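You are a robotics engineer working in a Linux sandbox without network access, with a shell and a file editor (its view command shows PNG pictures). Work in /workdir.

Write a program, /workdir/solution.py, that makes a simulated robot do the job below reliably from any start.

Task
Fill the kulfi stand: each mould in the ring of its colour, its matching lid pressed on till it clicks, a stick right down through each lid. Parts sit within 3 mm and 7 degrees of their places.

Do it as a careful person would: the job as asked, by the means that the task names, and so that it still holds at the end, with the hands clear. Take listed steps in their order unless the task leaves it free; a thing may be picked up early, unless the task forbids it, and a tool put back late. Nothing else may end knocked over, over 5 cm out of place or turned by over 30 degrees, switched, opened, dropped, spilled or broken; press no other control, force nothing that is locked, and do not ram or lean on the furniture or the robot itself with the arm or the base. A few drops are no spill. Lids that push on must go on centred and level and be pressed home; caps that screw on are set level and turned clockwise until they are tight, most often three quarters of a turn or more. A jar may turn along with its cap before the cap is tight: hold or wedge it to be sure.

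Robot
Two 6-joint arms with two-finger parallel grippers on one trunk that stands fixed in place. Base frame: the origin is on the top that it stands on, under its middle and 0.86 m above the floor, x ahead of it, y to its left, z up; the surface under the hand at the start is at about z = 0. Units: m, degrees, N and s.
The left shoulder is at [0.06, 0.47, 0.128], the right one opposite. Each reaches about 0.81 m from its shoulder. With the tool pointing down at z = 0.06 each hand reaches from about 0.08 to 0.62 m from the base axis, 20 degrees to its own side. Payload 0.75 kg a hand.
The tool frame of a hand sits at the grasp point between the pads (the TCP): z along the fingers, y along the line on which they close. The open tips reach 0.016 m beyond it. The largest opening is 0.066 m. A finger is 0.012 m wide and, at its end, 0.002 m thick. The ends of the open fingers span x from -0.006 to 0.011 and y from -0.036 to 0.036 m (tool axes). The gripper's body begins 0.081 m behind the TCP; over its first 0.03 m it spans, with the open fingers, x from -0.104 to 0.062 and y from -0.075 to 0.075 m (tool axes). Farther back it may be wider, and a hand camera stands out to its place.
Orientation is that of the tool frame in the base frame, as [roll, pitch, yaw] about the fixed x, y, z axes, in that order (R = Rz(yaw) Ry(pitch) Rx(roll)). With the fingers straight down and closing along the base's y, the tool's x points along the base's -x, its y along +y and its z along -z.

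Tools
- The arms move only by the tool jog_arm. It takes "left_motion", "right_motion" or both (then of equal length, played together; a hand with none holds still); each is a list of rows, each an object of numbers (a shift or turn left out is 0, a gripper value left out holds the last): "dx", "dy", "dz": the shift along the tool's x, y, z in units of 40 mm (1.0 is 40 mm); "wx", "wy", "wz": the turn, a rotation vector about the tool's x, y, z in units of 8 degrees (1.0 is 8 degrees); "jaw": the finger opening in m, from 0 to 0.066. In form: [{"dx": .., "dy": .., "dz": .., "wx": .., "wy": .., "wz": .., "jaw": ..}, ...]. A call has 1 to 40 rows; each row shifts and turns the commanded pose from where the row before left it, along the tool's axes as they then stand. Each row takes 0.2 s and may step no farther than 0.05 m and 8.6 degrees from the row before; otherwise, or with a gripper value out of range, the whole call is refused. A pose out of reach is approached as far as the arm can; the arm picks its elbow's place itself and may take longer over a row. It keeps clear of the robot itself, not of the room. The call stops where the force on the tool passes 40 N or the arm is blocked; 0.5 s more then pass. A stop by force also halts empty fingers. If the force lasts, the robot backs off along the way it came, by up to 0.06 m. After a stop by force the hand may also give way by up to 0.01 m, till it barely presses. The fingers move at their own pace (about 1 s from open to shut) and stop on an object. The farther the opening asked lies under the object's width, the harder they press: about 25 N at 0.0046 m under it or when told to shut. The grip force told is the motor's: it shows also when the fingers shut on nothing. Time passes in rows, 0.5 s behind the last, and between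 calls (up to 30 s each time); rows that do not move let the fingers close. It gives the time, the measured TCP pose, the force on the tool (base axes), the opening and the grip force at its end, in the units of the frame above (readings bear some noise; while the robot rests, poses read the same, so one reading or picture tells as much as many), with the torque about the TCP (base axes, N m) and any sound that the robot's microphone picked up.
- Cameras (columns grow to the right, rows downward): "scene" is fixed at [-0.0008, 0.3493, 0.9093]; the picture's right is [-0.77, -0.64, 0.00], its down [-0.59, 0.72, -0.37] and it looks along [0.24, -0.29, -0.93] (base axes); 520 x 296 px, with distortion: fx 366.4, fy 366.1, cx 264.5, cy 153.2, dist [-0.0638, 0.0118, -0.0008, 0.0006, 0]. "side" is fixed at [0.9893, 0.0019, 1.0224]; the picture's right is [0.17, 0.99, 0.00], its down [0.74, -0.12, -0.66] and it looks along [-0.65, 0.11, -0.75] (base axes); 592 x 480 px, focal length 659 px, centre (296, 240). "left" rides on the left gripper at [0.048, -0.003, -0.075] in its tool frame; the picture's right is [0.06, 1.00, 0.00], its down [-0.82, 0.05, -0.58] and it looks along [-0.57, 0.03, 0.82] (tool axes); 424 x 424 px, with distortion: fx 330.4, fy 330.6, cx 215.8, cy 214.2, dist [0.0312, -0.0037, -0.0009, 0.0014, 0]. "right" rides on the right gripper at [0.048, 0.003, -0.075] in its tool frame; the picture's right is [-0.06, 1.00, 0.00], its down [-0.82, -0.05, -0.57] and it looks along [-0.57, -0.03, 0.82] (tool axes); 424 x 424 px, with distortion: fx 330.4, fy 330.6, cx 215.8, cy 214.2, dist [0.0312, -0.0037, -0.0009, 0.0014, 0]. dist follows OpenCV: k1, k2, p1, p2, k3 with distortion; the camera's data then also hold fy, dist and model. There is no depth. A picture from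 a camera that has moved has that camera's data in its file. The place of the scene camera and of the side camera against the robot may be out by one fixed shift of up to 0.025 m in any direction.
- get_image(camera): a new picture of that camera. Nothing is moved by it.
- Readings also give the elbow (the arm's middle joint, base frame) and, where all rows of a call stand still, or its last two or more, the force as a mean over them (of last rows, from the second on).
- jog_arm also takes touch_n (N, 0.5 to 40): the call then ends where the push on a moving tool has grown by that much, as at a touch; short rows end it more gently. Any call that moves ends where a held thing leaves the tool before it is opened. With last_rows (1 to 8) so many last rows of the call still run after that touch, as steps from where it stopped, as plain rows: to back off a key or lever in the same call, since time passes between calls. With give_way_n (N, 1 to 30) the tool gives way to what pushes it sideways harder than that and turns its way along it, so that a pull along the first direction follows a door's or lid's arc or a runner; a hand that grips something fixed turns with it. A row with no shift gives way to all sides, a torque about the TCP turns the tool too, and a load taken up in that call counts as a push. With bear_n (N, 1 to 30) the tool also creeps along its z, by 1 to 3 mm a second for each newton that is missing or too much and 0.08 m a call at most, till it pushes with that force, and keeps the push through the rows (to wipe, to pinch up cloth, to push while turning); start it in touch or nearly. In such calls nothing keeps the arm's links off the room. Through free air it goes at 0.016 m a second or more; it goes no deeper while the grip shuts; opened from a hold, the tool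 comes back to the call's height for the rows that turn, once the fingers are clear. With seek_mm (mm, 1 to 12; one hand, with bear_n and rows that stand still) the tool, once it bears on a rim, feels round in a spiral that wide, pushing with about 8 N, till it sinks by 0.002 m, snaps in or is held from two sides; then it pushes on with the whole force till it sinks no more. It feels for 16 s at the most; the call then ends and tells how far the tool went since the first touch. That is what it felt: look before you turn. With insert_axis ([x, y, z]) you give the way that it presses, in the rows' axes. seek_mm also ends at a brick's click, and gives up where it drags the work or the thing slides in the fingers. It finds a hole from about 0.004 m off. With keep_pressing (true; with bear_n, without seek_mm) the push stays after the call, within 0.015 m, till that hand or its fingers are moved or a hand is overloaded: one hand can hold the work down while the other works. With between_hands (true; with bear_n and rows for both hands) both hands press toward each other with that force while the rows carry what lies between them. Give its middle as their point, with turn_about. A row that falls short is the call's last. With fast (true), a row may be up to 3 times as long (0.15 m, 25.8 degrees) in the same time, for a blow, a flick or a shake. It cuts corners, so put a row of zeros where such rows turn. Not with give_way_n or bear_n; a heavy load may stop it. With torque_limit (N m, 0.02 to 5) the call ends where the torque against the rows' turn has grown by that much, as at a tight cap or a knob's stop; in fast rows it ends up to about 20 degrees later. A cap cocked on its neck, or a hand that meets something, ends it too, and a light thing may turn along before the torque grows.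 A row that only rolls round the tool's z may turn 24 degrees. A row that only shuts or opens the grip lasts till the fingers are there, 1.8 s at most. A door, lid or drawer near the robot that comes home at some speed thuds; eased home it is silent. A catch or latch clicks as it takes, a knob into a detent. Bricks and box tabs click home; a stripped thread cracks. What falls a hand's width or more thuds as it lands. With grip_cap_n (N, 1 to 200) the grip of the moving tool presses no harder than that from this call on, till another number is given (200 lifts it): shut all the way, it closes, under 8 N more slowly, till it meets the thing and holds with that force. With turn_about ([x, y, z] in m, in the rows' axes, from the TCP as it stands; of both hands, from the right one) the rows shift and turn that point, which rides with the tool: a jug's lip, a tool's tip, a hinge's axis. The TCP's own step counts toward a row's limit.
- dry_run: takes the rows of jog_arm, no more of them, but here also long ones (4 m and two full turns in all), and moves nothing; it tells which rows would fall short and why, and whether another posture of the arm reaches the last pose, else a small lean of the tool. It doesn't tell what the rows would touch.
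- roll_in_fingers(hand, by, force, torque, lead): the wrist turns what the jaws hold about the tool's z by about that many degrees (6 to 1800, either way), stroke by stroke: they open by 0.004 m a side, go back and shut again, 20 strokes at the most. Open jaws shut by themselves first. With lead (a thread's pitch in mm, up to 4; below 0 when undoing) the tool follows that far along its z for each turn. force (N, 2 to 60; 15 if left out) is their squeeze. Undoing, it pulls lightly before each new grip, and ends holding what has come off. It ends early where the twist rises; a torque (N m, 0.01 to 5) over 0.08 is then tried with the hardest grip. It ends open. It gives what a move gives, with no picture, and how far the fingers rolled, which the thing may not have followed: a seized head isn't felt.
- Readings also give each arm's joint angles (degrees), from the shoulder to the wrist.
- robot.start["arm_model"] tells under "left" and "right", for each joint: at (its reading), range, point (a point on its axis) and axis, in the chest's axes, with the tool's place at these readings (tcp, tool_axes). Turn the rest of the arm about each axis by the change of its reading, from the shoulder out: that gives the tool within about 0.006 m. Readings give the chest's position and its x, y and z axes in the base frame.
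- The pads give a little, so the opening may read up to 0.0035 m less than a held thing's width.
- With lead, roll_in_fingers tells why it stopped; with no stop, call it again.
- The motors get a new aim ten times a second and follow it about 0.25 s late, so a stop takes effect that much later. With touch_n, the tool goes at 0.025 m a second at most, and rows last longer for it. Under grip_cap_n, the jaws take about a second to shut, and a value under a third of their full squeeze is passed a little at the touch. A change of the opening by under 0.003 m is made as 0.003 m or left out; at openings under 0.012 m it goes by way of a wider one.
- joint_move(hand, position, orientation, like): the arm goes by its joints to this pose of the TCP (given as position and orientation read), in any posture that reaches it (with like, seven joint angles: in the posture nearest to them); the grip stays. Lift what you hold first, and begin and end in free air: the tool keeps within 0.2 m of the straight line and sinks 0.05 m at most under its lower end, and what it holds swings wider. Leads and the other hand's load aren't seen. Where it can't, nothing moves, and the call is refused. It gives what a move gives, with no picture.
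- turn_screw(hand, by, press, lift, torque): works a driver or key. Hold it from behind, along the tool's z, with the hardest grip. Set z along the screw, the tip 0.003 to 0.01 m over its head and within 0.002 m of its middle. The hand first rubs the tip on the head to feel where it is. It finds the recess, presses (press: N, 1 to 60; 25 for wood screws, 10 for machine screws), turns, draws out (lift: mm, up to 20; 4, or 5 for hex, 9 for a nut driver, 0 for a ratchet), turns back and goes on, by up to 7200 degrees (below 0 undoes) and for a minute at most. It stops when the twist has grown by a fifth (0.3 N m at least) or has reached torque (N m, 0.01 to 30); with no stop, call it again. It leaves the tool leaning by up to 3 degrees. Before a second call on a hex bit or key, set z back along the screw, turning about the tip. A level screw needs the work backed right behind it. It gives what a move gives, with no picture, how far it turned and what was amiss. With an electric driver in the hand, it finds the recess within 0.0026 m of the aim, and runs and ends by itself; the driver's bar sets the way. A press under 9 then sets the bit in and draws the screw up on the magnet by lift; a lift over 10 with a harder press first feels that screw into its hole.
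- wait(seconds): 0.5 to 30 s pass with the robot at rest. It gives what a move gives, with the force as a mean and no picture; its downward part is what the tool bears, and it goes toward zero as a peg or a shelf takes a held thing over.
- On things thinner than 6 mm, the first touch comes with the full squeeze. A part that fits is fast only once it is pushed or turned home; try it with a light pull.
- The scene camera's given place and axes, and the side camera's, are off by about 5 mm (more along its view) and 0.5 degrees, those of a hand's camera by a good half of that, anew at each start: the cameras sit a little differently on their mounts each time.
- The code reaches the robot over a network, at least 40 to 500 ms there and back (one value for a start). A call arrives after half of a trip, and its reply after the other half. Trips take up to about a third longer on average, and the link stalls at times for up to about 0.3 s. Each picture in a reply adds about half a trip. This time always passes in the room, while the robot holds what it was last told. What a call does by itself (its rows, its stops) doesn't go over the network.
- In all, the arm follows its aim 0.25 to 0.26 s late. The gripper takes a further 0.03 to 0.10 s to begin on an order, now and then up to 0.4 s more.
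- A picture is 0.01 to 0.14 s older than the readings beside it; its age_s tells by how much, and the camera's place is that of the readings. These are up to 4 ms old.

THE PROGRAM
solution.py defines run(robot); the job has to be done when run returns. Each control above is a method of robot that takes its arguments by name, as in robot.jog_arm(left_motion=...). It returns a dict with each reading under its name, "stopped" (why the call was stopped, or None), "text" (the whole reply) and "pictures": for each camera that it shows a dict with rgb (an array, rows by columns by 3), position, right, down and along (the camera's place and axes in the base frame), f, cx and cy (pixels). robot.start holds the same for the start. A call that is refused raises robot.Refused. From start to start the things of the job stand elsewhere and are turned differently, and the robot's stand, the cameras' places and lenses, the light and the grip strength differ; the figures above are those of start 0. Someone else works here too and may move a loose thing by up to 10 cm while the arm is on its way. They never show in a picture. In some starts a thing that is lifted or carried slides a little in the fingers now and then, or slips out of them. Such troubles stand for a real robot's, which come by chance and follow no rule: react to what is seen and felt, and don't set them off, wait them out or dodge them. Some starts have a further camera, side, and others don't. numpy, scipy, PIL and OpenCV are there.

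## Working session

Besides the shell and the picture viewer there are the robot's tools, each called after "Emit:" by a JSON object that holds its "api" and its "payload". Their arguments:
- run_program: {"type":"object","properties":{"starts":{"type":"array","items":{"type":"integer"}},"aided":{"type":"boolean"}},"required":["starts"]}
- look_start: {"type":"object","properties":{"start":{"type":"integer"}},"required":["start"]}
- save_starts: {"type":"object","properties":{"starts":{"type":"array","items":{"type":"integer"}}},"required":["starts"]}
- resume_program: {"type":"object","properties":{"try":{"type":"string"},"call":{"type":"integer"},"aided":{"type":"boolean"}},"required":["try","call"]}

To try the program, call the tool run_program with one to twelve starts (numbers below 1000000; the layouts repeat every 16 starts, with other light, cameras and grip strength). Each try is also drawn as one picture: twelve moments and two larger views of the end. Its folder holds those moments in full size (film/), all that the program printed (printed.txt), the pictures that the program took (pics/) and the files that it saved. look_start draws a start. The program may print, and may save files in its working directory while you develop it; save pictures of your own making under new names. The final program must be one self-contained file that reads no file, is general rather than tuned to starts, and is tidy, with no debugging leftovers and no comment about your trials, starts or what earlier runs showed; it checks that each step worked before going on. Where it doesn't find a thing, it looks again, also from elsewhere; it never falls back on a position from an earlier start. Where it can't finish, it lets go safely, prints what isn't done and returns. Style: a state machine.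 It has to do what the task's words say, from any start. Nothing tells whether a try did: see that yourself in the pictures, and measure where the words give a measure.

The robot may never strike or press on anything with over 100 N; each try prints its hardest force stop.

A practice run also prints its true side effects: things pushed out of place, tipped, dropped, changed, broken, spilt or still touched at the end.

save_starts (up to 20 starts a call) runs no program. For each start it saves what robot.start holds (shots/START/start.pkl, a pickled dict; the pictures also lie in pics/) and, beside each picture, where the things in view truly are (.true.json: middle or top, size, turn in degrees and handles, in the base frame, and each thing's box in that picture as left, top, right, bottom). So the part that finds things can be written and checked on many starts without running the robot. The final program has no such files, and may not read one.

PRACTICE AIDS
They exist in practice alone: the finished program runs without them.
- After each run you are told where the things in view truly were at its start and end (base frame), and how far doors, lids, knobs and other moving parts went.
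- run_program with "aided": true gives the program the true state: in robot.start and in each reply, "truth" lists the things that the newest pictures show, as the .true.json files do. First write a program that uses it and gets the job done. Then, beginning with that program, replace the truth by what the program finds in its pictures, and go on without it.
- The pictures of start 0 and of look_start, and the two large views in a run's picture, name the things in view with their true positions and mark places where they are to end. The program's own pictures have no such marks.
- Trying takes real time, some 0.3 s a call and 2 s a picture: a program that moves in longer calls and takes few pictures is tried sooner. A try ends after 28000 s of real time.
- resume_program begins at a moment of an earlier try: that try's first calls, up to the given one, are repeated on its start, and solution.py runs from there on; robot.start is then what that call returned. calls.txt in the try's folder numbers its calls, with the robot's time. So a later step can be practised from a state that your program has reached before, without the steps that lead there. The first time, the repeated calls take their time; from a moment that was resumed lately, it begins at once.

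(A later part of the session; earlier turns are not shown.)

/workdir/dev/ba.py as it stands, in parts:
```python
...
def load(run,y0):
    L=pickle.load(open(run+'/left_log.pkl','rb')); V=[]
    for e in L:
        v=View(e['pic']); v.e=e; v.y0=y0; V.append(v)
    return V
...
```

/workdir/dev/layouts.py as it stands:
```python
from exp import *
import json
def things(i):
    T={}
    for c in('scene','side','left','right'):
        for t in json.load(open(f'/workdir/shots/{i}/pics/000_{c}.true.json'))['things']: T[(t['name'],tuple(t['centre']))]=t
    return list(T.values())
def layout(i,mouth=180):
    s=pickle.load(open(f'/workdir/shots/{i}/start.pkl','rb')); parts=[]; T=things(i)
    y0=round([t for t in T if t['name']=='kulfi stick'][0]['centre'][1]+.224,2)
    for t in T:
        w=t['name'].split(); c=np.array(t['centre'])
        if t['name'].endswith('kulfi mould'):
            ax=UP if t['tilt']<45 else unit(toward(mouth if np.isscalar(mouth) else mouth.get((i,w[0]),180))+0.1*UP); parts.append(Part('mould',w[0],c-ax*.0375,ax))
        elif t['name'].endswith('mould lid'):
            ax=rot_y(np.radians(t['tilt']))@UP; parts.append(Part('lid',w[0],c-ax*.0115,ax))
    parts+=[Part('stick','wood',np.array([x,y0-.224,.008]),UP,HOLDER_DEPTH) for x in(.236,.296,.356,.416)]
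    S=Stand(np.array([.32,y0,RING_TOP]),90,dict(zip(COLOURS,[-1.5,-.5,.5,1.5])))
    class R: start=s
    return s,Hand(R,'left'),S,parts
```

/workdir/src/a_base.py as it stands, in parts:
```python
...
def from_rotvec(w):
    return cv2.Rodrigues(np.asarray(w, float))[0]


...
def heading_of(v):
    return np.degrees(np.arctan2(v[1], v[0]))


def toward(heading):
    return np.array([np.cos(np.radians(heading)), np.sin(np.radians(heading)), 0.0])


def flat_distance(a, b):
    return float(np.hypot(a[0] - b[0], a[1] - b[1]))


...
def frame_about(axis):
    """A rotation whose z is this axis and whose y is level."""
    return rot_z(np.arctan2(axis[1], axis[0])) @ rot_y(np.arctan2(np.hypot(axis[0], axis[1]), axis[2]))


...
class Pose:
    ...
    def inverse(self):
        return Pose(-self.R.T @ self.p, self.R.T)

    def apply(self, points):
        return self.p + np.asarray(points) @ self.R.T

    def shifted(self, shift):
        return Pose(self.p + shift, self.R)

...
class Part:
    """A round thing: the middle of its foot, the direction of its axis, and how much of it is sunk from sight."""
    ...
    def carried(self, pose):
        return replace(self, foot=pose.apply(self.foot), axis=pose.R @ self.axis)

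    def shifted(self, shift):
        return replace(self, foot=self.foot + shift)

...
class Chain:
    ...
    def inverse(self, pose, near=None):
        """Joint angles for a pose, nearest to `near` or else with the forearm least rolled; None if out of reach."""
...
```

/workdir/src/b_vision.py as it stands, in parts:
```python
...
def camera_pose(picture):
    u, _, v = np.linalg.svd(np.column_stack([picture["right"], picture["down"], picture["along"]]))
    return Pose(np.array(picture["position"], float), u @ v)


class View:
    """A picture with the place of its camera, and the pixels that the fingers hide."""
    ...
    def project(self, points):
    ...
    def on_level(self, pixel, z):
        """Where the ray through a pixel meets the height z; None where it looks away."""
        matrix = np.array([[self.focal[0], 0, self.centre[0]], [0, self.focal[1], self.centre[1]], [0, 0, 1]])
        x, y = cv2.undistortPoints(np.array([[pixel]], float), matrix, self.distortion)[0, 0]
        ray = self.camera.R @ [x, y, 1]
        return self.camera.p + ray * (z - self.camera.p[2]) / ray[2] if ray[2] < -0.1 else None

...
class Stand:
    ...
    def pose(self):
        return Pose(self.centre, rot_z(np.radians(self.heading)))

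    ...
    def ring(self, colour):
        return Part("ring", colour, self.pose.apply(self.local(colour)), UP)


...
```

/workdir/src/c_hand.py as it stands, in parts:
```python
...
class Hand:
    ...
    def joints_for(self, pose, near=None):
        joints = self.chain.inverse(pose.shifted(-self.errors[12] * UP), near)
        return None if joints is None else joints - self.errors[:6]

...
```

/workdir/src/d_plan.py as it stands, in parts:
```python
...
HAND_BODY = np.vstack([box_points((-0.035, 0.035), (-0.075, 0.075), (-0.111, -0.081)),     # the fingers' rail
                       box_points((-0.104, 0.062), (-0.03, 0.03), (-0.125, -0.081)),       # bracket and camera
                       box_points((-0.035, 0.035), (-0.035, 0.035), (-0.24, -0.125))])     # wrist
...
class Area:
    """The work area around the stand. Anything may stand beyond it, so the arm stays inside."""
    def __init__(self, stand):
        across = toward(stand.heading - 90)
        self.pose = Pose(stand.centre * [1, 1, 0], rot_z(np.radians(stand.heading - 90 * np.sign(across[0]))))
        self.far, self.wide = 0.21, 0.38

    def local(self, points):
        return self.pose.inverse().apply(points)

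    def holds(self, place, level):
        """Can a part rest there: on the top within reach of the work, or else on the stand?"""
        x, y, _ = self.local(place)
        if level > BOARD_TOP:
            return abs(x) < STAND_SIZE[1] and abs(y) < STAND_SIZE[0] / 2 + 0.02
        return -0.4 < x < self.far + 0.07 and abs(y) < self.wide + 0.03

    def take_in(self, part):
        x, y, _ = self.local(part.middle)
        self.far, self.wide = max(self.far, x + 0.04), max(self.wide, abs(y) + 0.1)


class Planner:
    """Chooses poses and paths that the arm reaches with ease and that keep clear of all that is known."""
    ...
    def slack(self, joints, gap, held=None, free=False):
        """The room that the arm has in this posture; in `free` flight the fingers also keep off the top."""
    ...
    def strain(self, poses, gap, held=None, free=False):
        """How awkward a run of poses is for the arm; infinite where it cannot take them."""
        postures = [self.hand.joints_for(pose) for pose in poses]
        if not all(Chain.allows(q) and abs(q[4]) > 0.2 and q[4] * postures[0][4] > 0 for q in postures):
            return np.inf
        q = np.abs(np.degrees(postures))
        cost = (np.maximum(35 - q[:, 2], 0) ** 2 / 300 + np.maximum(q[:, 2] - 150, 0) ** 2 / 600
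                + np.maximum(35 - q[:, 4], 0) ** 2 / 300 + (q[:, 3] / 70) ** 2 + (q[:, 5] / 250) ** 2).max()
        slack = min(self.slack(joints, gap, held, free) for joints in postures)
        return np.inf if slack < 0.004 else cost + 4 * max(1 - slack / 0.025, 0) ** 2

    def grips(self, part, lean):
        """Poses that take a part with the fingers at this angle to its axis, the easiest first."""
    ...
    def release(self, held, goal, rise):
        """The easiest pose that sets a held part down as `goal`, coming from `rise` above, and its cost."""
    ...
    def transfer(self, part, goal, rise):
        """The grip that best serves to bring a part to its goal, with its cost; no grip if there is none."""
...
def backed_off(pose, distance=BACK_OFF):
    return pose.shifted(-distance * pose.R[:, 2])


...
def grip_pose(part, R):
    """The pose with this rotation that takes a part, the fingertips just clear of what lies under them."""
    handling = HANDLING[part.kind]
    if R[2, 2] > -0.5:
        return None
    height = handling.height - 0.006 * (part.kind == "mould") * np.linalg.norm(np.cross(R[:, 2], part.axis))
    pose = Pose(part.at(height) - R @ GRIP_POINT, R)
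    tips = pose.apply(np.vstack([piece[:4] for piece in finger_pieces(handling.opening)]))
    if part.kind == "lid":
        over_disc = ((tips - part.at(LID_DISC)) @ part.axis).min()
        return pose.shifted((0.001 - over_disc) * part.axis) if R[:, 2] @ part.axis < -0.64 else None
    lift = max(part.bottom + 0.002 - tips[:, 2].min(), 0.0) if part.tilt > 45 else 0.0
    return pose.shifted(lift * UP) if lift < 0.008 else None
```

```bash
cd /workdir/dev && cat > t_plan.py <<'E'
from layouts import *
import time
def desc(H,P):
    if P is None: return 'None'
    z=P.R[:,2]; hd=heading_of(np.cross(P.R[:,1],UP)); ln=np.degrees(np.arctan2(z@toward(hd),-z[2]))
    return f"hd{hd:5.0f} ln{ln:4.0f} roll{np.degrees(np.arcsin(P.R[2,1])):4.0f} q{np.degrees(H.joints_for(P)).round().astype(int).tolist()}"
RISE={'mould':.06,'lid':.03,'stick':.095}
for i in map(int,sys.argv[1:]):
    s,H,S,parts=layout(i); A=Area(S); holders=[p.foot for p in parts if p.kind=='stick']; seated=[]
    print('layout',i)
    order=sorted([p for p in parts if p.kind=='mould'],key=lambda p:p.tilt>45)+[p for p in parts if p.kind=='lid']+[p for p in parts if p.kind=='stick'][::-1]
    k=0
    for p in order:
        col=p.colour
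        if p.kind=='stick': col=COLOURS[::-1][k]; k+=1
        z={'mould':.0175,'lid':.0835,'stick':.026}[p.kind]; goal=Part(p.kind,p.colour,S.ring(col).foot*[1,1,0]+z*UP,UP)
        parts.remove(p); A.take_in(p); t=time.time()
        Pl=Planner(H,A,parts+[q for q in seated if flat_distance(q.foot,goal.foot)>.01],holders)
        cost,G=Pl.transfer(p,goal,RISE[p.kind]); R=None
        if G is not None: R=Pl.release(p.carried(G.inverse()),goal,RISE[p.kind])[1]
        if cost>2.0 or len(sys.argv)<3: print(f"  {p.name:12s} {(p.middle*1000).round()} t{p.tilt:3.0f} c{cost:5.1f} {desc(H,G)} -> {desc(H,R)} {time.time()-t:.1f}s")
        seated.append(goal)
E
python3 t_plan.py 0; python3 t_plan.py 1 2 3 4 5 6 7 8 9 10 11 12 13 14 15
```

```text
layout 0
  red mould    [213. 127.  46.] t  0 c  0.2 hd  -60 ln  -5 roll   0 q[66, 13, 103, 1, 69, 5] -> hd  -30 ln  -5 roll   0 q[33, 1, 117, 0, 67, 3] 1.2s
  green mould  [220.  65.  46.] t  0 c  0.2 hd  -75 ln  -5 roll   0 q[69, 23, 86, -1, 75, -6] -> hd  -45 ln  -5 roll   0 q[49, 16, 95, 0, 73, 4] 1.0s
  blue mould   [184. 227.  46.] t  0 c  0.2 hd  -60 ln  -5 roll   0 q[63, -5, 125, 0, 64, 3] -> hd  -60 ln  -5 roll   0 q[55, 26, 80, 0, 79, -5] 1.1s
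  yellow mould [133. 318.  18.] t 84 c  3.9 hd   -2 ln  45 roll  15 q[116, 0, 150, -37, 68, 135] -> hd   75 ln -40 roll   0 q[19, 4, 125, 49, 59, 65] 1.2s
  red lid      [380. 390.  20.] t  0 c  0.0 hd  -15 ln   5 roll   0 q[14, 4, 125, 0, 47, -1] -> hd  -30 ln   5 roll   0 q[33, -7, 121, 0, 61, 3] 0.5s
  yellow lid   [481.  98.  18.] t 16 c  inf None -> None 0.6s
  green lid    [265. 415.  20.] t  0 c  0.0 hd  -15 ln   5 roll   0 q[15, -17, 148, 0, 44, 0] -> hd  -45 ln   5 roll   0 q[50, 9, 102, 0, 65, 5] 0.4s
  blue lid     [396. 267.  20.] t  0 c  0.5 hd -165 ln  10 roll   0 q[28, 20, 101, 7, 67, -141] -> hd  -60 ln  10 roll   0 q[55, 15, 93, 1, 62, -6] 1.8s
  stick        [416. -24.  62.] t  0 c  0.6 hd   90 ln -20 roll   0 q[50, 44, 47, 13, 74, 138] -> hd  -30 ln -20 roll   0 q[32, 8, 102, 1, 90, 2] 0.9s
  stick        [356. -24.  62.] t  0 c  0.1 hd  -60 ln  10 roll   0 q[59, 41, 50, 0, 79, -1] -> hd  -45 ln  10 roll   0 q[42, -4, 115, 1, 59, -3] 0.3s
  stick        [296. -24.  62.] t  0 c  0.0 hd  -60 ln   5 roll   0 q[65, 38, 55, 0, 82, 5] -> hd  -45 ln   5 roll   0 q[50, 8, 100, 0, 67, 5] 0.4s
  stick        [236. -24.  62.] t  0 c  0.0 hd  -75 ln   5 roll   0 q[70, 33, 65, 0, 77, -5] -> hd  -60 ln   5 roll   0 q[55, 17, 86, 0, 72, -5] 0.4s
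layout 1
  blue lid     [482. 277.  18.] t 16 c  inf None -> None 1.2s
layout 2
  green mould  [138.  58.  18.] t 84 c  7.8 hd    2 ln  25 roll -15 q[94, 16, 115, -38, 44, 126] -> hd -165 ln -60 roll  -0 q[76, 18, 118, -67, 70, -48] 1.0s
  yellow lid   [467. 111.  20.] t  0 c  2.5 hd -135 ln -25 roll   0 q[51, 45, 60, -25, 79, -78] -> hd  -45 ln -25 roll   0 q[43, 20, 90, -1, 96, -2] 2.0s
layout 3
  yellow mould [126. 294.  19.] t 84 c  2.7 hd   -0 ln  49 roll   0 q[123, 3, 151, -44, 67, 155] -> hd  -75 ln -35 roll   0 q[50, 26, 89, -14, 97, -22] 1.0s
  blue mould   [138. 222.  19.] t 84 c  3.4 hd   -0 ln  49 roll   0 q[112, 10, 139, -50, 66, 148] -> hd -150 ln -35 roll   0 q[70, 26, 88, -36, 76, -68] 0.9s
layout 4
layout 5
  yellow lid   [464. 114.  20.] t  0 c  2.0 hd  180 ln  -5 roll   0 q[43, 39, 68, -4, 70, -136] -> hd  -45 ln  -5 roll   0 q[42, 6, 105, 0, 74, -3] 1.2s
  blue lid     [491. 288.  16.] t 12 c  inf None -> None 0.8s
layout 6
  yellow mould [138. 287.  18.] t 84 c  2.9 hd   -0 ln  49 roll   0 q[119, 3, 151, -47, 65, 154] -> hd   75 ln -35 roll   0 q[22, 3, 124, 43, 57, 72] 0.8s
  yellow lid   [487.  85.  17.] t 14 c  inf None -> None 0.4s
layout 7
  red mould    [120.  70.  18.] t 84 c  6.0 hd    2 ln  25 roll -15 q[97, 14, 117, -39, 45, 129] -> hd -150 ln -60 roll  -0 q[72, 14, 126, -62, 75, -42] 0.7s
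  yellow mould [120. 344.  18.] t 84 c  inf None -> None 0.3s
layout 8
  yellow mould [115. 339.  19.] t 84 c 15.3 hd  178 ln   6 roll -15 q[75, -15, 150, 2, 61, -107] -> hd   15 ln  90 roll  -0 q[78, 28, 132, -87, 91, 160] 0.4s
  blue mould   [130. 248.  18.] t 84 c  3.5 hd   -0 ln  49 roll   0 q[116, 8, 143, -48, 66, 151] -> hd -150 ln -35 roll   0 q[70, 26, 88, -36, 76, -68] 0.7s
  yellow lid   [464.  75.  20.] t  0 c  2.0 hd  180 ln  -5 roll   0 q[46, 46, 56, -4, 75, -133] -> hd  -45 ln  -5 roll   0 q[42, 6, 105, 0, 74, -3] 1.0s
layout 9
  red mould    [135. 209.  19.] t 84 c  2.5 hd   -0 ln  44 roll   0 q[109, 9, 136, -48, 63, 142] -> hd   45 ln -40 roll   0 q[4, 10, 116, 29, 84, 38] 0.7s
  blue lid     [480. 318.  18.] t 17 c  inf None -> None 0.8s
layout 10
layout 11
  yellow lid   [479.  41.  19.] t 18 c  inf None -> None 0.3s
  blue lid     [487. 381.  17.] t 13 c  2.8 hd  180 ln -22 roll   0 q[14, 13, 115, -11, 30, -158] -> hd   45 ln -35 roll  -0 q[40, 22, 89, 36, 76, 73] 1.0s
layout 12
layout 13
  blue mould   [137. 272.  18.] t 84 c  3.5 hd   -0 ln  49 roll   0 q[117, 5, 148, -48, 65, 153] -> hd -150 ln -35 roll   0 q[70, 26, 88, -36, 76, -68] 0.6s
  yellow lid   [492. 130.  16.] t 12 c  inf None -> None 0.4s
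layout 14
  yellow mould [138. 281.  19.] t 84 c  2.8 hd   -0 ln  49 roll   0 q[118, 3, 150, -47, 65, 154] -> hd   75 ln -35 roll   0 q[30, 6, 119, 44, 53, 79] 0.6s
  yellow lid   [479.  70.  19.] t 18 c  3.7 hd  180 ln -17 roll   0 q[48, 43, 62, -14, 64, -127] -> hd  -45 ln -35 roll  -0 q[47, 33, 70, 1, 111, 2] 0.4s
layout 15
  blue mould   [136. 244.  19.] t 84 c  3.4 hd   -0 ln  49 roll   0 q[114, 8, 143, -49, 66, 150] -> hd -150 ln -35 roll   0 q[70, 26, 88, -36, 76, -68] 0.6s
  yellow lid   [491.  55.  16.] t 12 c  inf None -> None 0.3s
```

```bash
cd /workdir/dev && cat > t_dbg.py <<'E'
from layouts import *
i=int(sys.argv[1]); s,H,S,parts=layout(i); A=Area(S)
p=[q for q in parts if q.kind=='lid' and q.tilt>5][0]; A.take_in(p); print(p,A.far)
seated=[Part('mould',c,S.ring(c).foot*[1,1,0]+.0175*UP,UP) for c in COLOURS if c!=p.colour]
Pl=Planner(H,A,[q for q in parts if q.kind!='mould' and q is not p]+seated,[q.foot for q in parts if q.kind=='stick'])
goal=Part('lid',p.colour,S.ring(p.colour).foot*[1,1,0]+.0835*UP,UP)
for lean in range(-50,51,5):
    g=Pl.grips(p,lean)
    G=grip_pose(p,frame_about(p.axis)@aim(0,lean)); held=p.carried(G.inverse()) if G else None
    print(lean,[(round(c,1),round(heading_of(-G.R[:,0]))) for c,G in g[:4]], held and round(Pl.release(held,goal,.03)[0],1))
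for turn,lean in((0,40),(0,50),(180,-35),(180,-45)):
    G=grip_pose(p,frame_about(p.axis)@aim(turn,lean))
    if G: print(turn,lean,[(np.degrees(H.joints_for(P)).round(),round(Pl.slack(H.joints_for(P),.036),4),P.apply(HAND_BODY)[:,0].max()) for P in(G,backed_off(G),G.shifted(.04*UP))])
E
python3 t_dbg.py 0
```

```text
Part(kind='lid', colour='yellow', foot=array([0.48, 0.1 , 0.01]), axis=array([0.28, 0.  , 0.96]), sunk=0.0) 0.21
-50 [] None
-45 [] None
-40 [] 0.0
-35 [] 0.0
-30 [] 0.0
-25 [] 0.0
-20 [] 0.0
-15 [] 0.0
-10 [] 0.0
-5 [] 0.0
0 [] 0.0
5 [] 0.0
10 [] 0.0
15 [] 0.0
20 [] 0.0
25 [] 0.0
30 [] 0.1
35 [] 0.3
40 [] 0.4
45 [] 0.5
50 [] 0.6
0 40 [(array([ 47.,  37.,  75., -22.,  53.,  58.]), np.float64(-0.0234), np.float64(0.547414375699881)), (array([ 50.,  29.,  76., -21.,  61.,  58.]), np.float64(0.0051), np.float64(0.518942810684575)), (array([ 47.,  34.,  72., -20.,  59.,  56.]), np.float64(-0.0234), np.float64(0.547414375699881))]
0 50 [(array([ 50.,  35.,  83., -37.,  45.,  73.]), np.float64(-0.0011), np.float64(0.525124896850932)), (array([ 54.,  26.,  87., -35.,  52.,  72.]), np.float64(0.0287), np.float64(0.48598139360797976)), (array([ 50.,  31.,  80., -34.,  50.,  68.]), np.float64(-0.0011), np.float64(0.525124896850932))]
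180 -35 [(array([  46.,   38.,   72.,  -16.,   58., -126.]), np.float64(0.0028), np.float64(0.5123817500732587)), (array([  48.,   31.,   71.,  -15.,   65., -127.]), np.float64(0.0344), np.float64(0.4895919792612577)), (array([  46.,   36.,   69.,  -15.,   63., -128.]), np.float64(0.0116), np.float64(0.5123817500732587))]
180 -45 [(array([  49.,   35.,   81.,  -29.,   48., -114.]), np.float64(-0.0117), np.float64(0.4944005059527241)), (array([  52.,   27.,   83.,  -28.,   55., -115.]), np.float64(0.0162), np.float64(0.4604638325354805)), (array([  49.,   32.,   78.,  -27.,   53., -118.]), np.float64(0.0013), np.float64(0.4944005059527241))]
```

```bash
cd /workdir && python3 - <<'E'
import pickle,cv2,numpy as np
a=pickle.load(open('shots/11/start.pkl','rb'))['pictures']
ims=[cv2.resize(np.asarray(a['scene']['rgb'])[20:296,0:260,::-1],None,fx=2.5,fy=2.5,interpolation=cv2.INTER_CUBIC),cv2.resize(np.asarray(a['side']['rgb'])[204:480,312:592,::-1],None,fx=2.5,fy=2.5,interpolation=cv2.INTER_CUBIC)]
cv2.imwrite('/tmp/a.png',np.hstack(ims))
a=pickle.load(open('shots/14/start.pkl','rb'))['pictures']
ims=[cv2.resize(np.asarray(a['scene']['rgb'])[20:296,0:260,::-1],None,fx=2.5,fy=2.5,interpolation=cv2.INTER_CUBIC),cv2.resize(np.asarray(a['side']['rgb'])[204:480,312:592,::-1],None,fx=2.5,fy=2.5,interpolation=cv2.INTER_CUBIC)]
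cv2.imwrite('/tmp/b.png',np.vstack([cv2.imread('/tmp/a.png'),np.hstack(ims)]))
E
```

```text
(no output)
```

View /tmp/b.png

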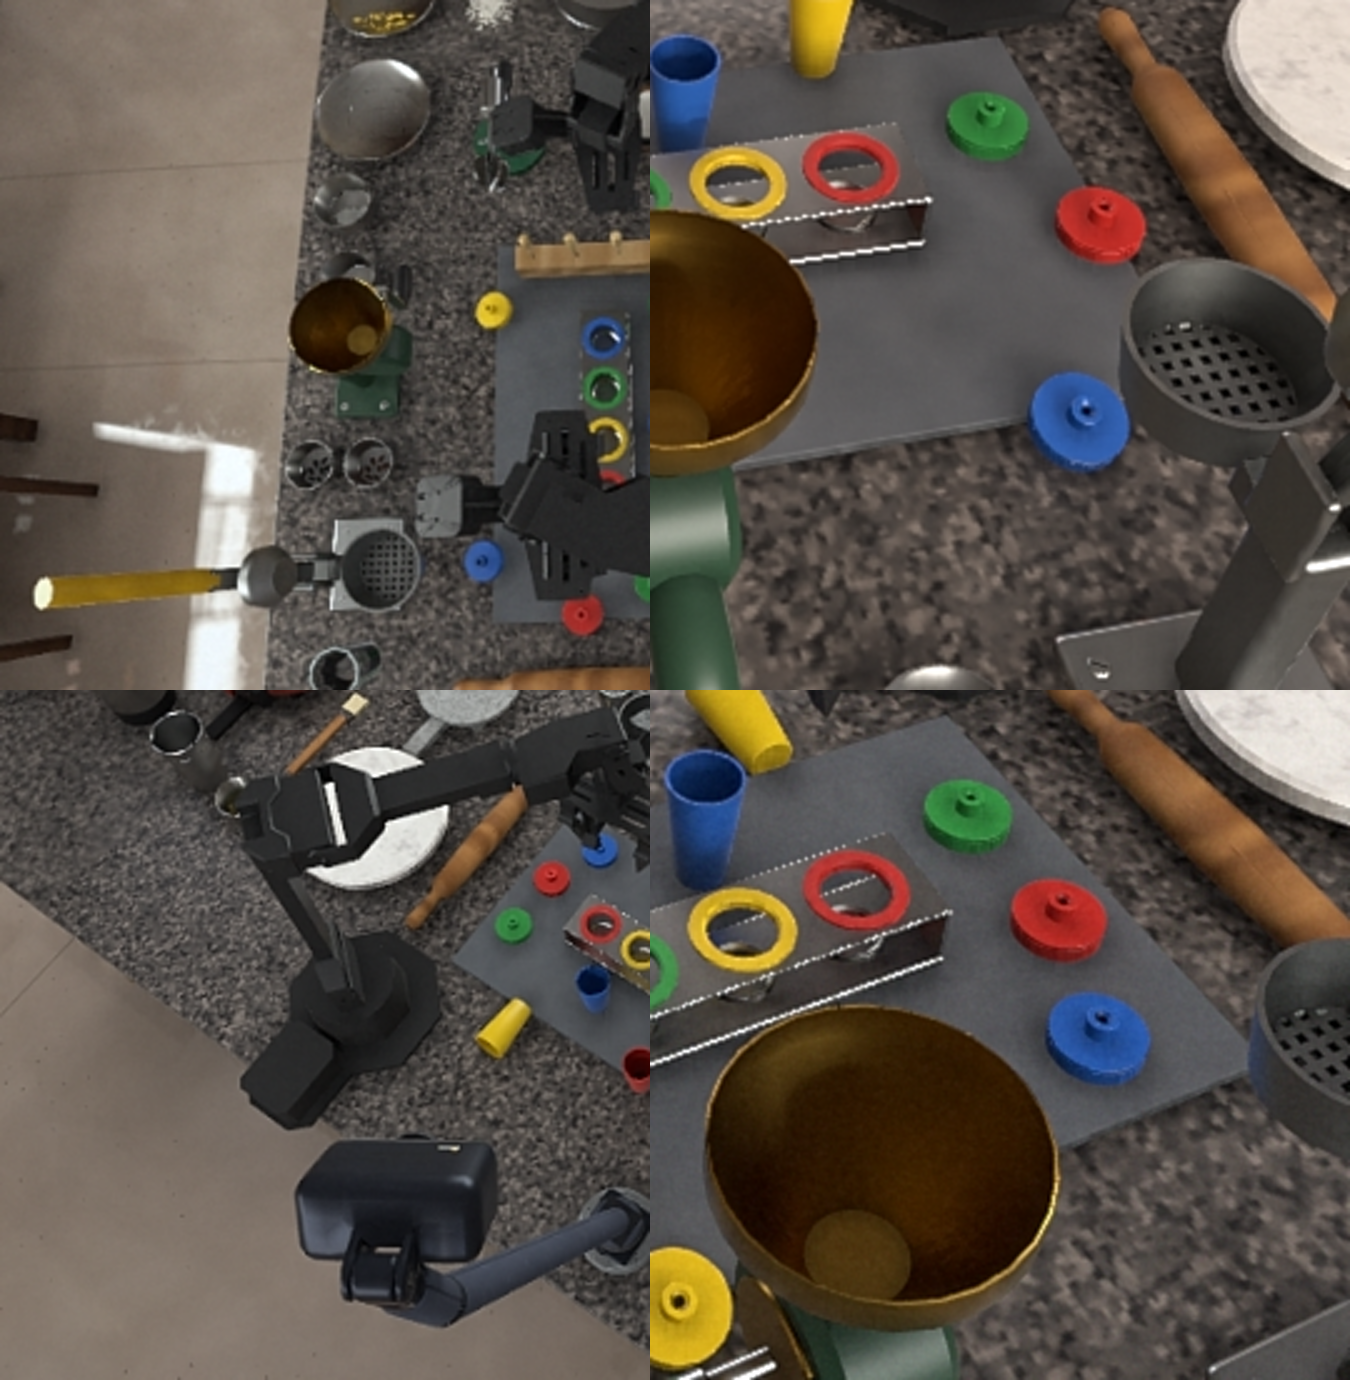

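```bash
cd /workdir/dev && python3 - <<'E'
from layouts import *
s,H,S,parts=layout(11)
V={c:View(s['pictures'][c],camera_pose(s['pictures'][c])) for c in('scene','side')}
px={'scene':lambda u:(np.array(u)+.5)/2.5-.5+[0,20],'side':lambda u:(np.array(u)-[650,0]+.5)/2.5-.5+[312,204]}
known={'scene':[((.490,.381,.028),(481,561)),((.358,.45,.031),(581,615)),((.482,.041,.03),(492,310)),((.32,.098,.055),(604,338)),((.32,.166,.055),(604,386))],
'side':[((.490,.381,.028),(1086,410)),((.358,.45,.031),(1104,202)),((.265,.415,.031),(991,105)),((.32,.302,.055),(851,165)),((.32,.234,.055),(738,182))]}
for c,v in V.items():
    c0=v.camera; P=np.array([k[0] for k in known[c]]); U=np.array([px[c](k[1]) for k in known[c]])
    def f(x): v.camera=Pose(c0.p+x[:3]*.02,c0.R@from_rotvec(x[3:]*.01)); return np.append((v.project(P)-U).ravel()*2,x)
    r=least_squares(f,np.zeros(6)); print(c,r.x,np.abs(f(r.x)[:-6]).max()/2)
r=least_squares(lambda p:np.append(V['scene'].project(p)-px['scene']((381,568)),V['side'].project(p)-px['side']((1230,345))),[.3,.2,.1]); print(r.x*1000,r.fun, V['scene'].on_level(px['scene']((420,568)),r.x[2])*1000)
print([V['scene'].on_level(px['scene'](u),z)*1000 for u,z in(((411,350),.164),((390,325),.273),((410,285),.096),((394,462),.04))])
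E
```

```text
scene [ 0.06 -0.45  0.66  0.98 -1.05  0.35] 0.8474516238102865
side [ 0.5  -0.76  0.48 -0.8  -0.12  0.89] 0.6069104437952433
[560.72 380.92 176.95] [ 0.04 -0.07  0.03  0.  ] [517.33 382.22 176.95]
[array([543.08, 131.85, 164.  ]), array([527.1 , 132.91, 273.  ]), array([574.08,  24.24,  96.  ]), array([604.05, 251.21,  40.  ])]
```

```bash
cd /workdir && sed -i 's/self.far, self.wide = 0.21, 0.38/self.far, self.wide = 0.205, 0.38/; s/max(self.far, x + 0.04)/max(self.far, x + 0.033)/; s/part.axis < -0.64 else None/part.axis < -0.41 else None/' src/d_plan.py && cd dev && sed -i 's/cost>2.0 or/(cost>1.0 and p.kind!="mould") or/' t_plan.py && python3 t_plan.py 0 1 2 3 4 5 6 7 8 9 10 11 12 13 14 15
```

```text
layout 0
  yellow lid   [481.  98.  18.] t 16 c  5.8 hd    0 ln  39 roll   0 q[51, 34, 86, -46, 43, 82] -> hd   60 ln  55 roll   0 q[65, 21, 101, -42, 96, 136] 0.7s
layout 1
  yellow lid   [422.  49.  20.] t  0 c  1.2 hd  -45 ln  10 roll   0 q[50, 39, 68, -1, 63, 5] -> hd  -45 ln  10 roll   0 q[42, -3, 117, 1, 56, -3] 1.5s
  blue lid     [482. 277.  18.] t 16 c  6.9 hd    0 ln  39 roll   0 q[33, 16, 118, -61, 23, 86] -> hd   15 ln  55 roll   0 q[77, 22, 99, -58, 74, 117] 1.3s
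layout 2
  yellow lid   [467. 111.  20.] t  0 c  2.7 hd -150 ln -15 roll   0 q[47, 41, 66, -16, 70, -98] -> hd  -45 ln -15 roll   0 q[43, 13, 97, -1, 85, -2] 1.5s
  blue lid     [461. 334.  20.] t  0 c  1.2 hd  150 ln -20 roll   0 q[16, 11, 117, 9, 32, 160] -> hd  -60 ln -20 roll   0 q[56, 37, 59, -2, 104, -4] 1.8s
layout 3
  blue lid     [461. 327.  20.] t  0 c  1.1 hd  150 ln -20 roll   0 q[18, 11, 117, 8, 32, 162] -> hd  -60 ln -20 roll   0 q[56, 37, 59, -2, 104, -4] 1.3s
layout 4
  yellow lid   [452.  82.  20.] t  0 c  1.7 hd -165 ln  -5 roll   0 q[47, 43, 60, -5, 74, -117] -> hd  -45 ln  -5 roll   0 q[42, 6, 105, 0, 74, -3] 1.1s
  blue lid     [442. 286.  20.] t  0 c  1.5 hd  135 ln -10 roll   0 q[24, 16, 108, 5, 47, 156] -> hd  -60 ln -10 roll   0 q[55, 29, 71, -1, 90, -4] 1.5s
layout 5
  yellow lid   [464. 114.  20.] t  0 c  2.7 hd -135 ln -25 roll   0 q[51, 44, 62, -25, 78, -78] -> hd  -45 ln -25 roll   0 q[43, 20, 90, -1, 96, -2] 1.1s
  blue lid     [491. 288.  16.] t 12 c  inf None -> None 0.9s
layout 6
  yellow lid   [487.  85.  17.] t 14 c  6.1 hd    0 ln  41 roll   0 q[52, 36, 83, -49, 44, 84] -> hd   60 ln  55 roll   0 q[65, 21, 101, -42, 96, 136] 0.5s
layout 7
  yellow lid   [450.  38.  20.] t  0 c  1.5 hd -150 ln -10 roll   0 q[52, 53, 42, -10, 84, -97] -> hd  -45 ln -10 roll   0 q[47, 16, 92, 0, 82, 2] 0.8s
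  blue lid     [438. 268.  20.] t  0 c  1.7 hd  135 ln  -5 roll   0 q[27, 19, 103, 2, 54, 161] -> hd  -60 ln  -5 roll   0 q[58, 34, 62, 0, 89, -2] 1.6s
layout 8
  yellow lid   [464.  75.  20.] t  0 c  2.7 hd -165 ln -10 roll   0 q[48, 45, 58, -9, 73, -115] -> hd  -45 ln -10 roll   0 q[43, 10, 101, 0, 79, -2] 0.9s
layout 9
  blue lid     [480. 318.  18.] t 17 c  7.4 hd    0 ln  38 roll   0 q[27, 13, 123, -60, 19, 80] -> hd   15 ln  55 roll   0 q[75, 15, 111, -60, 70, 120] 1.0s
layout 10
  yellow lid   [441. 147.  20.] t  0 c  1.5 hd  -60 ln  25 roll   0 q[36, 22, 101, 17, 35, -36] -> hd  -30 ln  25 roll   0 q[27, -23, 139, 2, 39, -5] 1.1s
layout 11
  yellow lid   [479.  41.  19.] t 18 c  inf None -> None 0.3s
  blue lid     [487. 381.  17.] t 13 c  3.8 hd  180 ln -22 roll   0 q[14, 13, 115, -11, 30, -158] -> hd   45 ln -35 roll  -0 q[40, 22, 89, 36, 76, 73] 1.1s
layout 12
  yellow lid   [456.  95.  20.] t  0 c  1.3 hd -150 ln -15 roll   0 q[49, 42, 65, -16, 72, -96] -> hd  -45 ln -15 roll   0 q[43, 13, 97, -1, 85, -2] 1.0s
layout 13
  yellow lid   [492. 130.  16.] t 12 c  inf None -> None 0.6s
  blue lid     [453. 283.  20.] t  0 c  1.7 hd  135 ln -20 roll   0 q[22, 13, 114, 14, 35, 147] -> hd  -60 ln -20 roll   0 q[56, 37, 59, -2, 104, -4] 1.2s
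layout 14
  yellow lid   [479.  70.  19.] t 18 c  3.7 hd  180 ln -17 roll   0 q[48, 43, 62, -14, 64, -127] -> hd  -45 ln -35 roll  -0 q[47, 33, 70, 1, 111, 2] 0.5s
layout 15
  yellow lid   [491.  55.  16.] t 12 c  inf None -> None 0.4s
  blue lid     [440. 309.  20.] t  0 c  1.8 hd  135 ln -10 roll   0 q[21, 14, 111, 6, 46, 152] -> hd  -60 ln -10 roll   0 q[55, 29, 71, -1, 90, -4] 1.5s
```

```bash
cd /workdir && python3 - <<'E'
d=open('src/d_plan.py').read()
d=d.replace("self.far, self.wide = 0.205, 0.38","self.far, self.wide = 0.225, 0.38").replace("max(self.far, x + 0.033)","max(self.far, x + 0.05)")
d=d.replace("return -0.4 < x < self.far + 0.07 and","return -0.4 < x < self.far + 0.05 and")
d=d.replace('''        slack = min(self.slack(joints, gap, held, free) for joints in postures)
        return np.inf if slack < 0.004 else cost + 4 * max(1 - slack / 0.025, 0) ** 2
''','''        slack = min(self.slack(joints, gap, held, free) for joints in postures)
        outreach = max(self.area.local(pose.apply(HAND_BODY))[:, 0].max() for pose in poses) - self.area.far + 0.055
        return np.inf if slack < 0.004 else cost + 4 * max(1 - slack / 0.025, 0) ** 2 + (max(outreach, 0) / 0.013) ** 2
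''')
open('src/d_plan.py','w').write(d)
E
cd dev && sed -i 's/(cost>1.0 and/(cost>2.0 and/; s/ q{np.degrees(H.joints_for(P))/ x{P.apply(HAND_BODY)[:,0].max()*1000:.0f} q{np.degrees(H.joints_for(P))/' t_plan.py && python3 t_plan.py 0 1 2 3 4 5 6 7 8 9 10 11 12 13 14 15 | grep -v layout
```

```text
  yellow lid   [481.  98.  18.] t 16 c  7.7 hd  180 ln -14 roll   0 x521 q[45, 40, 67, -11, 63, -131] -> hd  -45 ln -30 roll  -0 x455 q[43, 23, 86, -1, 101, -2] 1.1s
  blue lid     [482. 277.  18.] t 16 c  9.0 hd  180 ln -14 roll   0 x522 q[27, 21, 100, -9, 46, -147] -> hd   30 ln -30 roll  -0 x472 q[42, 26, 80, 29, 84, 67] 1.7s
  yellow lid   [467. 111.  20.] t  0 c  3.7 hd -150 ln -25 roll   0 x498 q[51, 40, 70, -27, 68, -90] -> hd  -45 ln -25 roll   0 x449 q[43, 20, 90, -1, 96, -2] 2.2s
  yellow lid   [452.  82.  20.] t  0 c  2.8 hd  180 ln  -5 roll   0 x503 q[46, 42, 62, -4, 72, -133] -> hd  -45 ln  -5 roll   0 x425 q[42, 6, 105, 0, 74, -3] 1.8s
  blue lid     [442. 286.  20.] t  0 c  2.5 hd  135 ln -15 roll   0 x501 q[23, 14, 112, 9, 41, 152] -> hd  -60 ln -15 roll   0 x418 q[56, 33, 65, -1, 97, -4] 2.1s
  yellow lid   [464. 114.  20.] t  0 c  5.2 hd -135 ln -25 roll   0 x512 q[51, 44, 62, -25, 78, -78] -> hd  -45 ln -25 roll   0 x449 q[43, 20, 90, -1, 96, -2] 1.7s
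  blue lid     [491. 288.  16.] t 12 c  9.3 hd  180 ln -18 roll   0 x523 q[26, 20, 103, -12, 41, -146] -> hd   30 ln -30 roll  -0 x472 q[42, 26, 80, 29, 84, 67] 1.2s
  yellow lid   [487.  85.  17.] t 14 c  8.4 hd  180 ln -16 roll   0 x523 q[46, 42, 64, -13, 63, -129] -> hd  -45 ln -30 roll   0 x455 q[43, 23, 86, -1, 101, -2] 0.7s
  yellow lid   [450.  38.  20.] t  0 c  2.4 hd -150 ln -10 roll   0 x502 q[52, 53, 42, -10, 84, -97] -> hd  -45 ln -10 roll   0 x432 q[47, 16, 92, 0, 82, 2] 1.4s
  blue lid     [438. 268.  20.] t  0 c  2.9 hd  135 ln -10 roll   0 x503 q[26, 16, 107, 4, 47, 159] -> hd  -60 ln -10 roll   0 x414 q[58, 39, 54, 0, 97, -2] 1.8s
  yellow lid   [464.  75.  20.] t  0 c  5.3 hd  180 ln  -5 roll   0 x515 q[46, 46, 56, -4, 75, -133] -> hd  -45 ln  -5 roll   0 x425 q[42, 6, 105, 0, 74, -3] 1.6s
  blue lid     [480. 318.  18.] t 17 c  8.8 hd  180 ln -13 roll   0 x522 q[22, 19, 104, -7, 45, -154] -> hd  -30 ln -30 roll   0 x472 q[47, 34, 67, 9, 108, 17] 1.2s
  yellow lid   [441. 147.  20.] t  0 c  2.6 hd  -60 ln  20 roll   0 x509 q[37, 24, 96, 11, 42, -30] -> hd  -30 ln  20 roll   0 x397 q[27, -20, 135, 2, 45, -4] 2.0s
  yellow lid   [479.  41.  19.] t 18 c 11.9 hd  151 ln -20 roll   9 x529 q[44, 41, 67, 4, 51, -165] -> hd  -45 ln -35 roll  -0 x466 q[43, 26, 82, -1, 106, -2] 0.6s
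  blue lid     [487. 381.  17.] t 13 c  4.7 hd  165 ln -32 roll   3 x503 q[9, 11, 124, 24, 14, 153] -> hd -165 ln -45 roll  -0 x309 q[74, 20, 97, -49, 70, -71] 1.5s
  yellow lid   [492. 130.  16.] t 12 c  8.6 hd  180 ln -18 roll   0 x524 q[43, 36, 77, -15, 55, -130] -> hd  -45 ln -30 roll  -0 x455 q[43, 23, 86, -1, 101, -2] 0.8s
  blue lid     [453. 283.  20.] t  0 c  3.3 hd  135 ln -20 roll   0 x506 q[22, 13, 114, 14, 35, 147] -> hd  -60 ln -20 roll   0 x423 q[56, 37, 59, -2, 104, -4] 1.9s
  yellow lid   [479.  70.  19.] t 18 c  7.2 hd  180 ln -17 roll   0 x514 q[48, 43, 62, -14, 64, -127] -> hd  -45 ln -35 roll  -0 x466 q[47, 33, 70, 1, 111, 2] 0.7s
  yellow lid   [491.  55.  16.] t 12 c  9.4 hd  165 ln -23 roll   3 x522 q[47, 41, 69, -13, 49, -140] -> hd  -45 ln -35 roll  -0 x466 q[43, 26, 82, -1, 106, -2] 0.7s
  blue lid     [440. 309.  20.] t  0 c  2.8 hd -150 ln  -5 roll   0 x499 q[25, 17, 105, -5, 55, -122] -> hd  -60 ln  -5 roll   0 x409 q[55, 25, 77, 0, 83, -5] 1.9s
```

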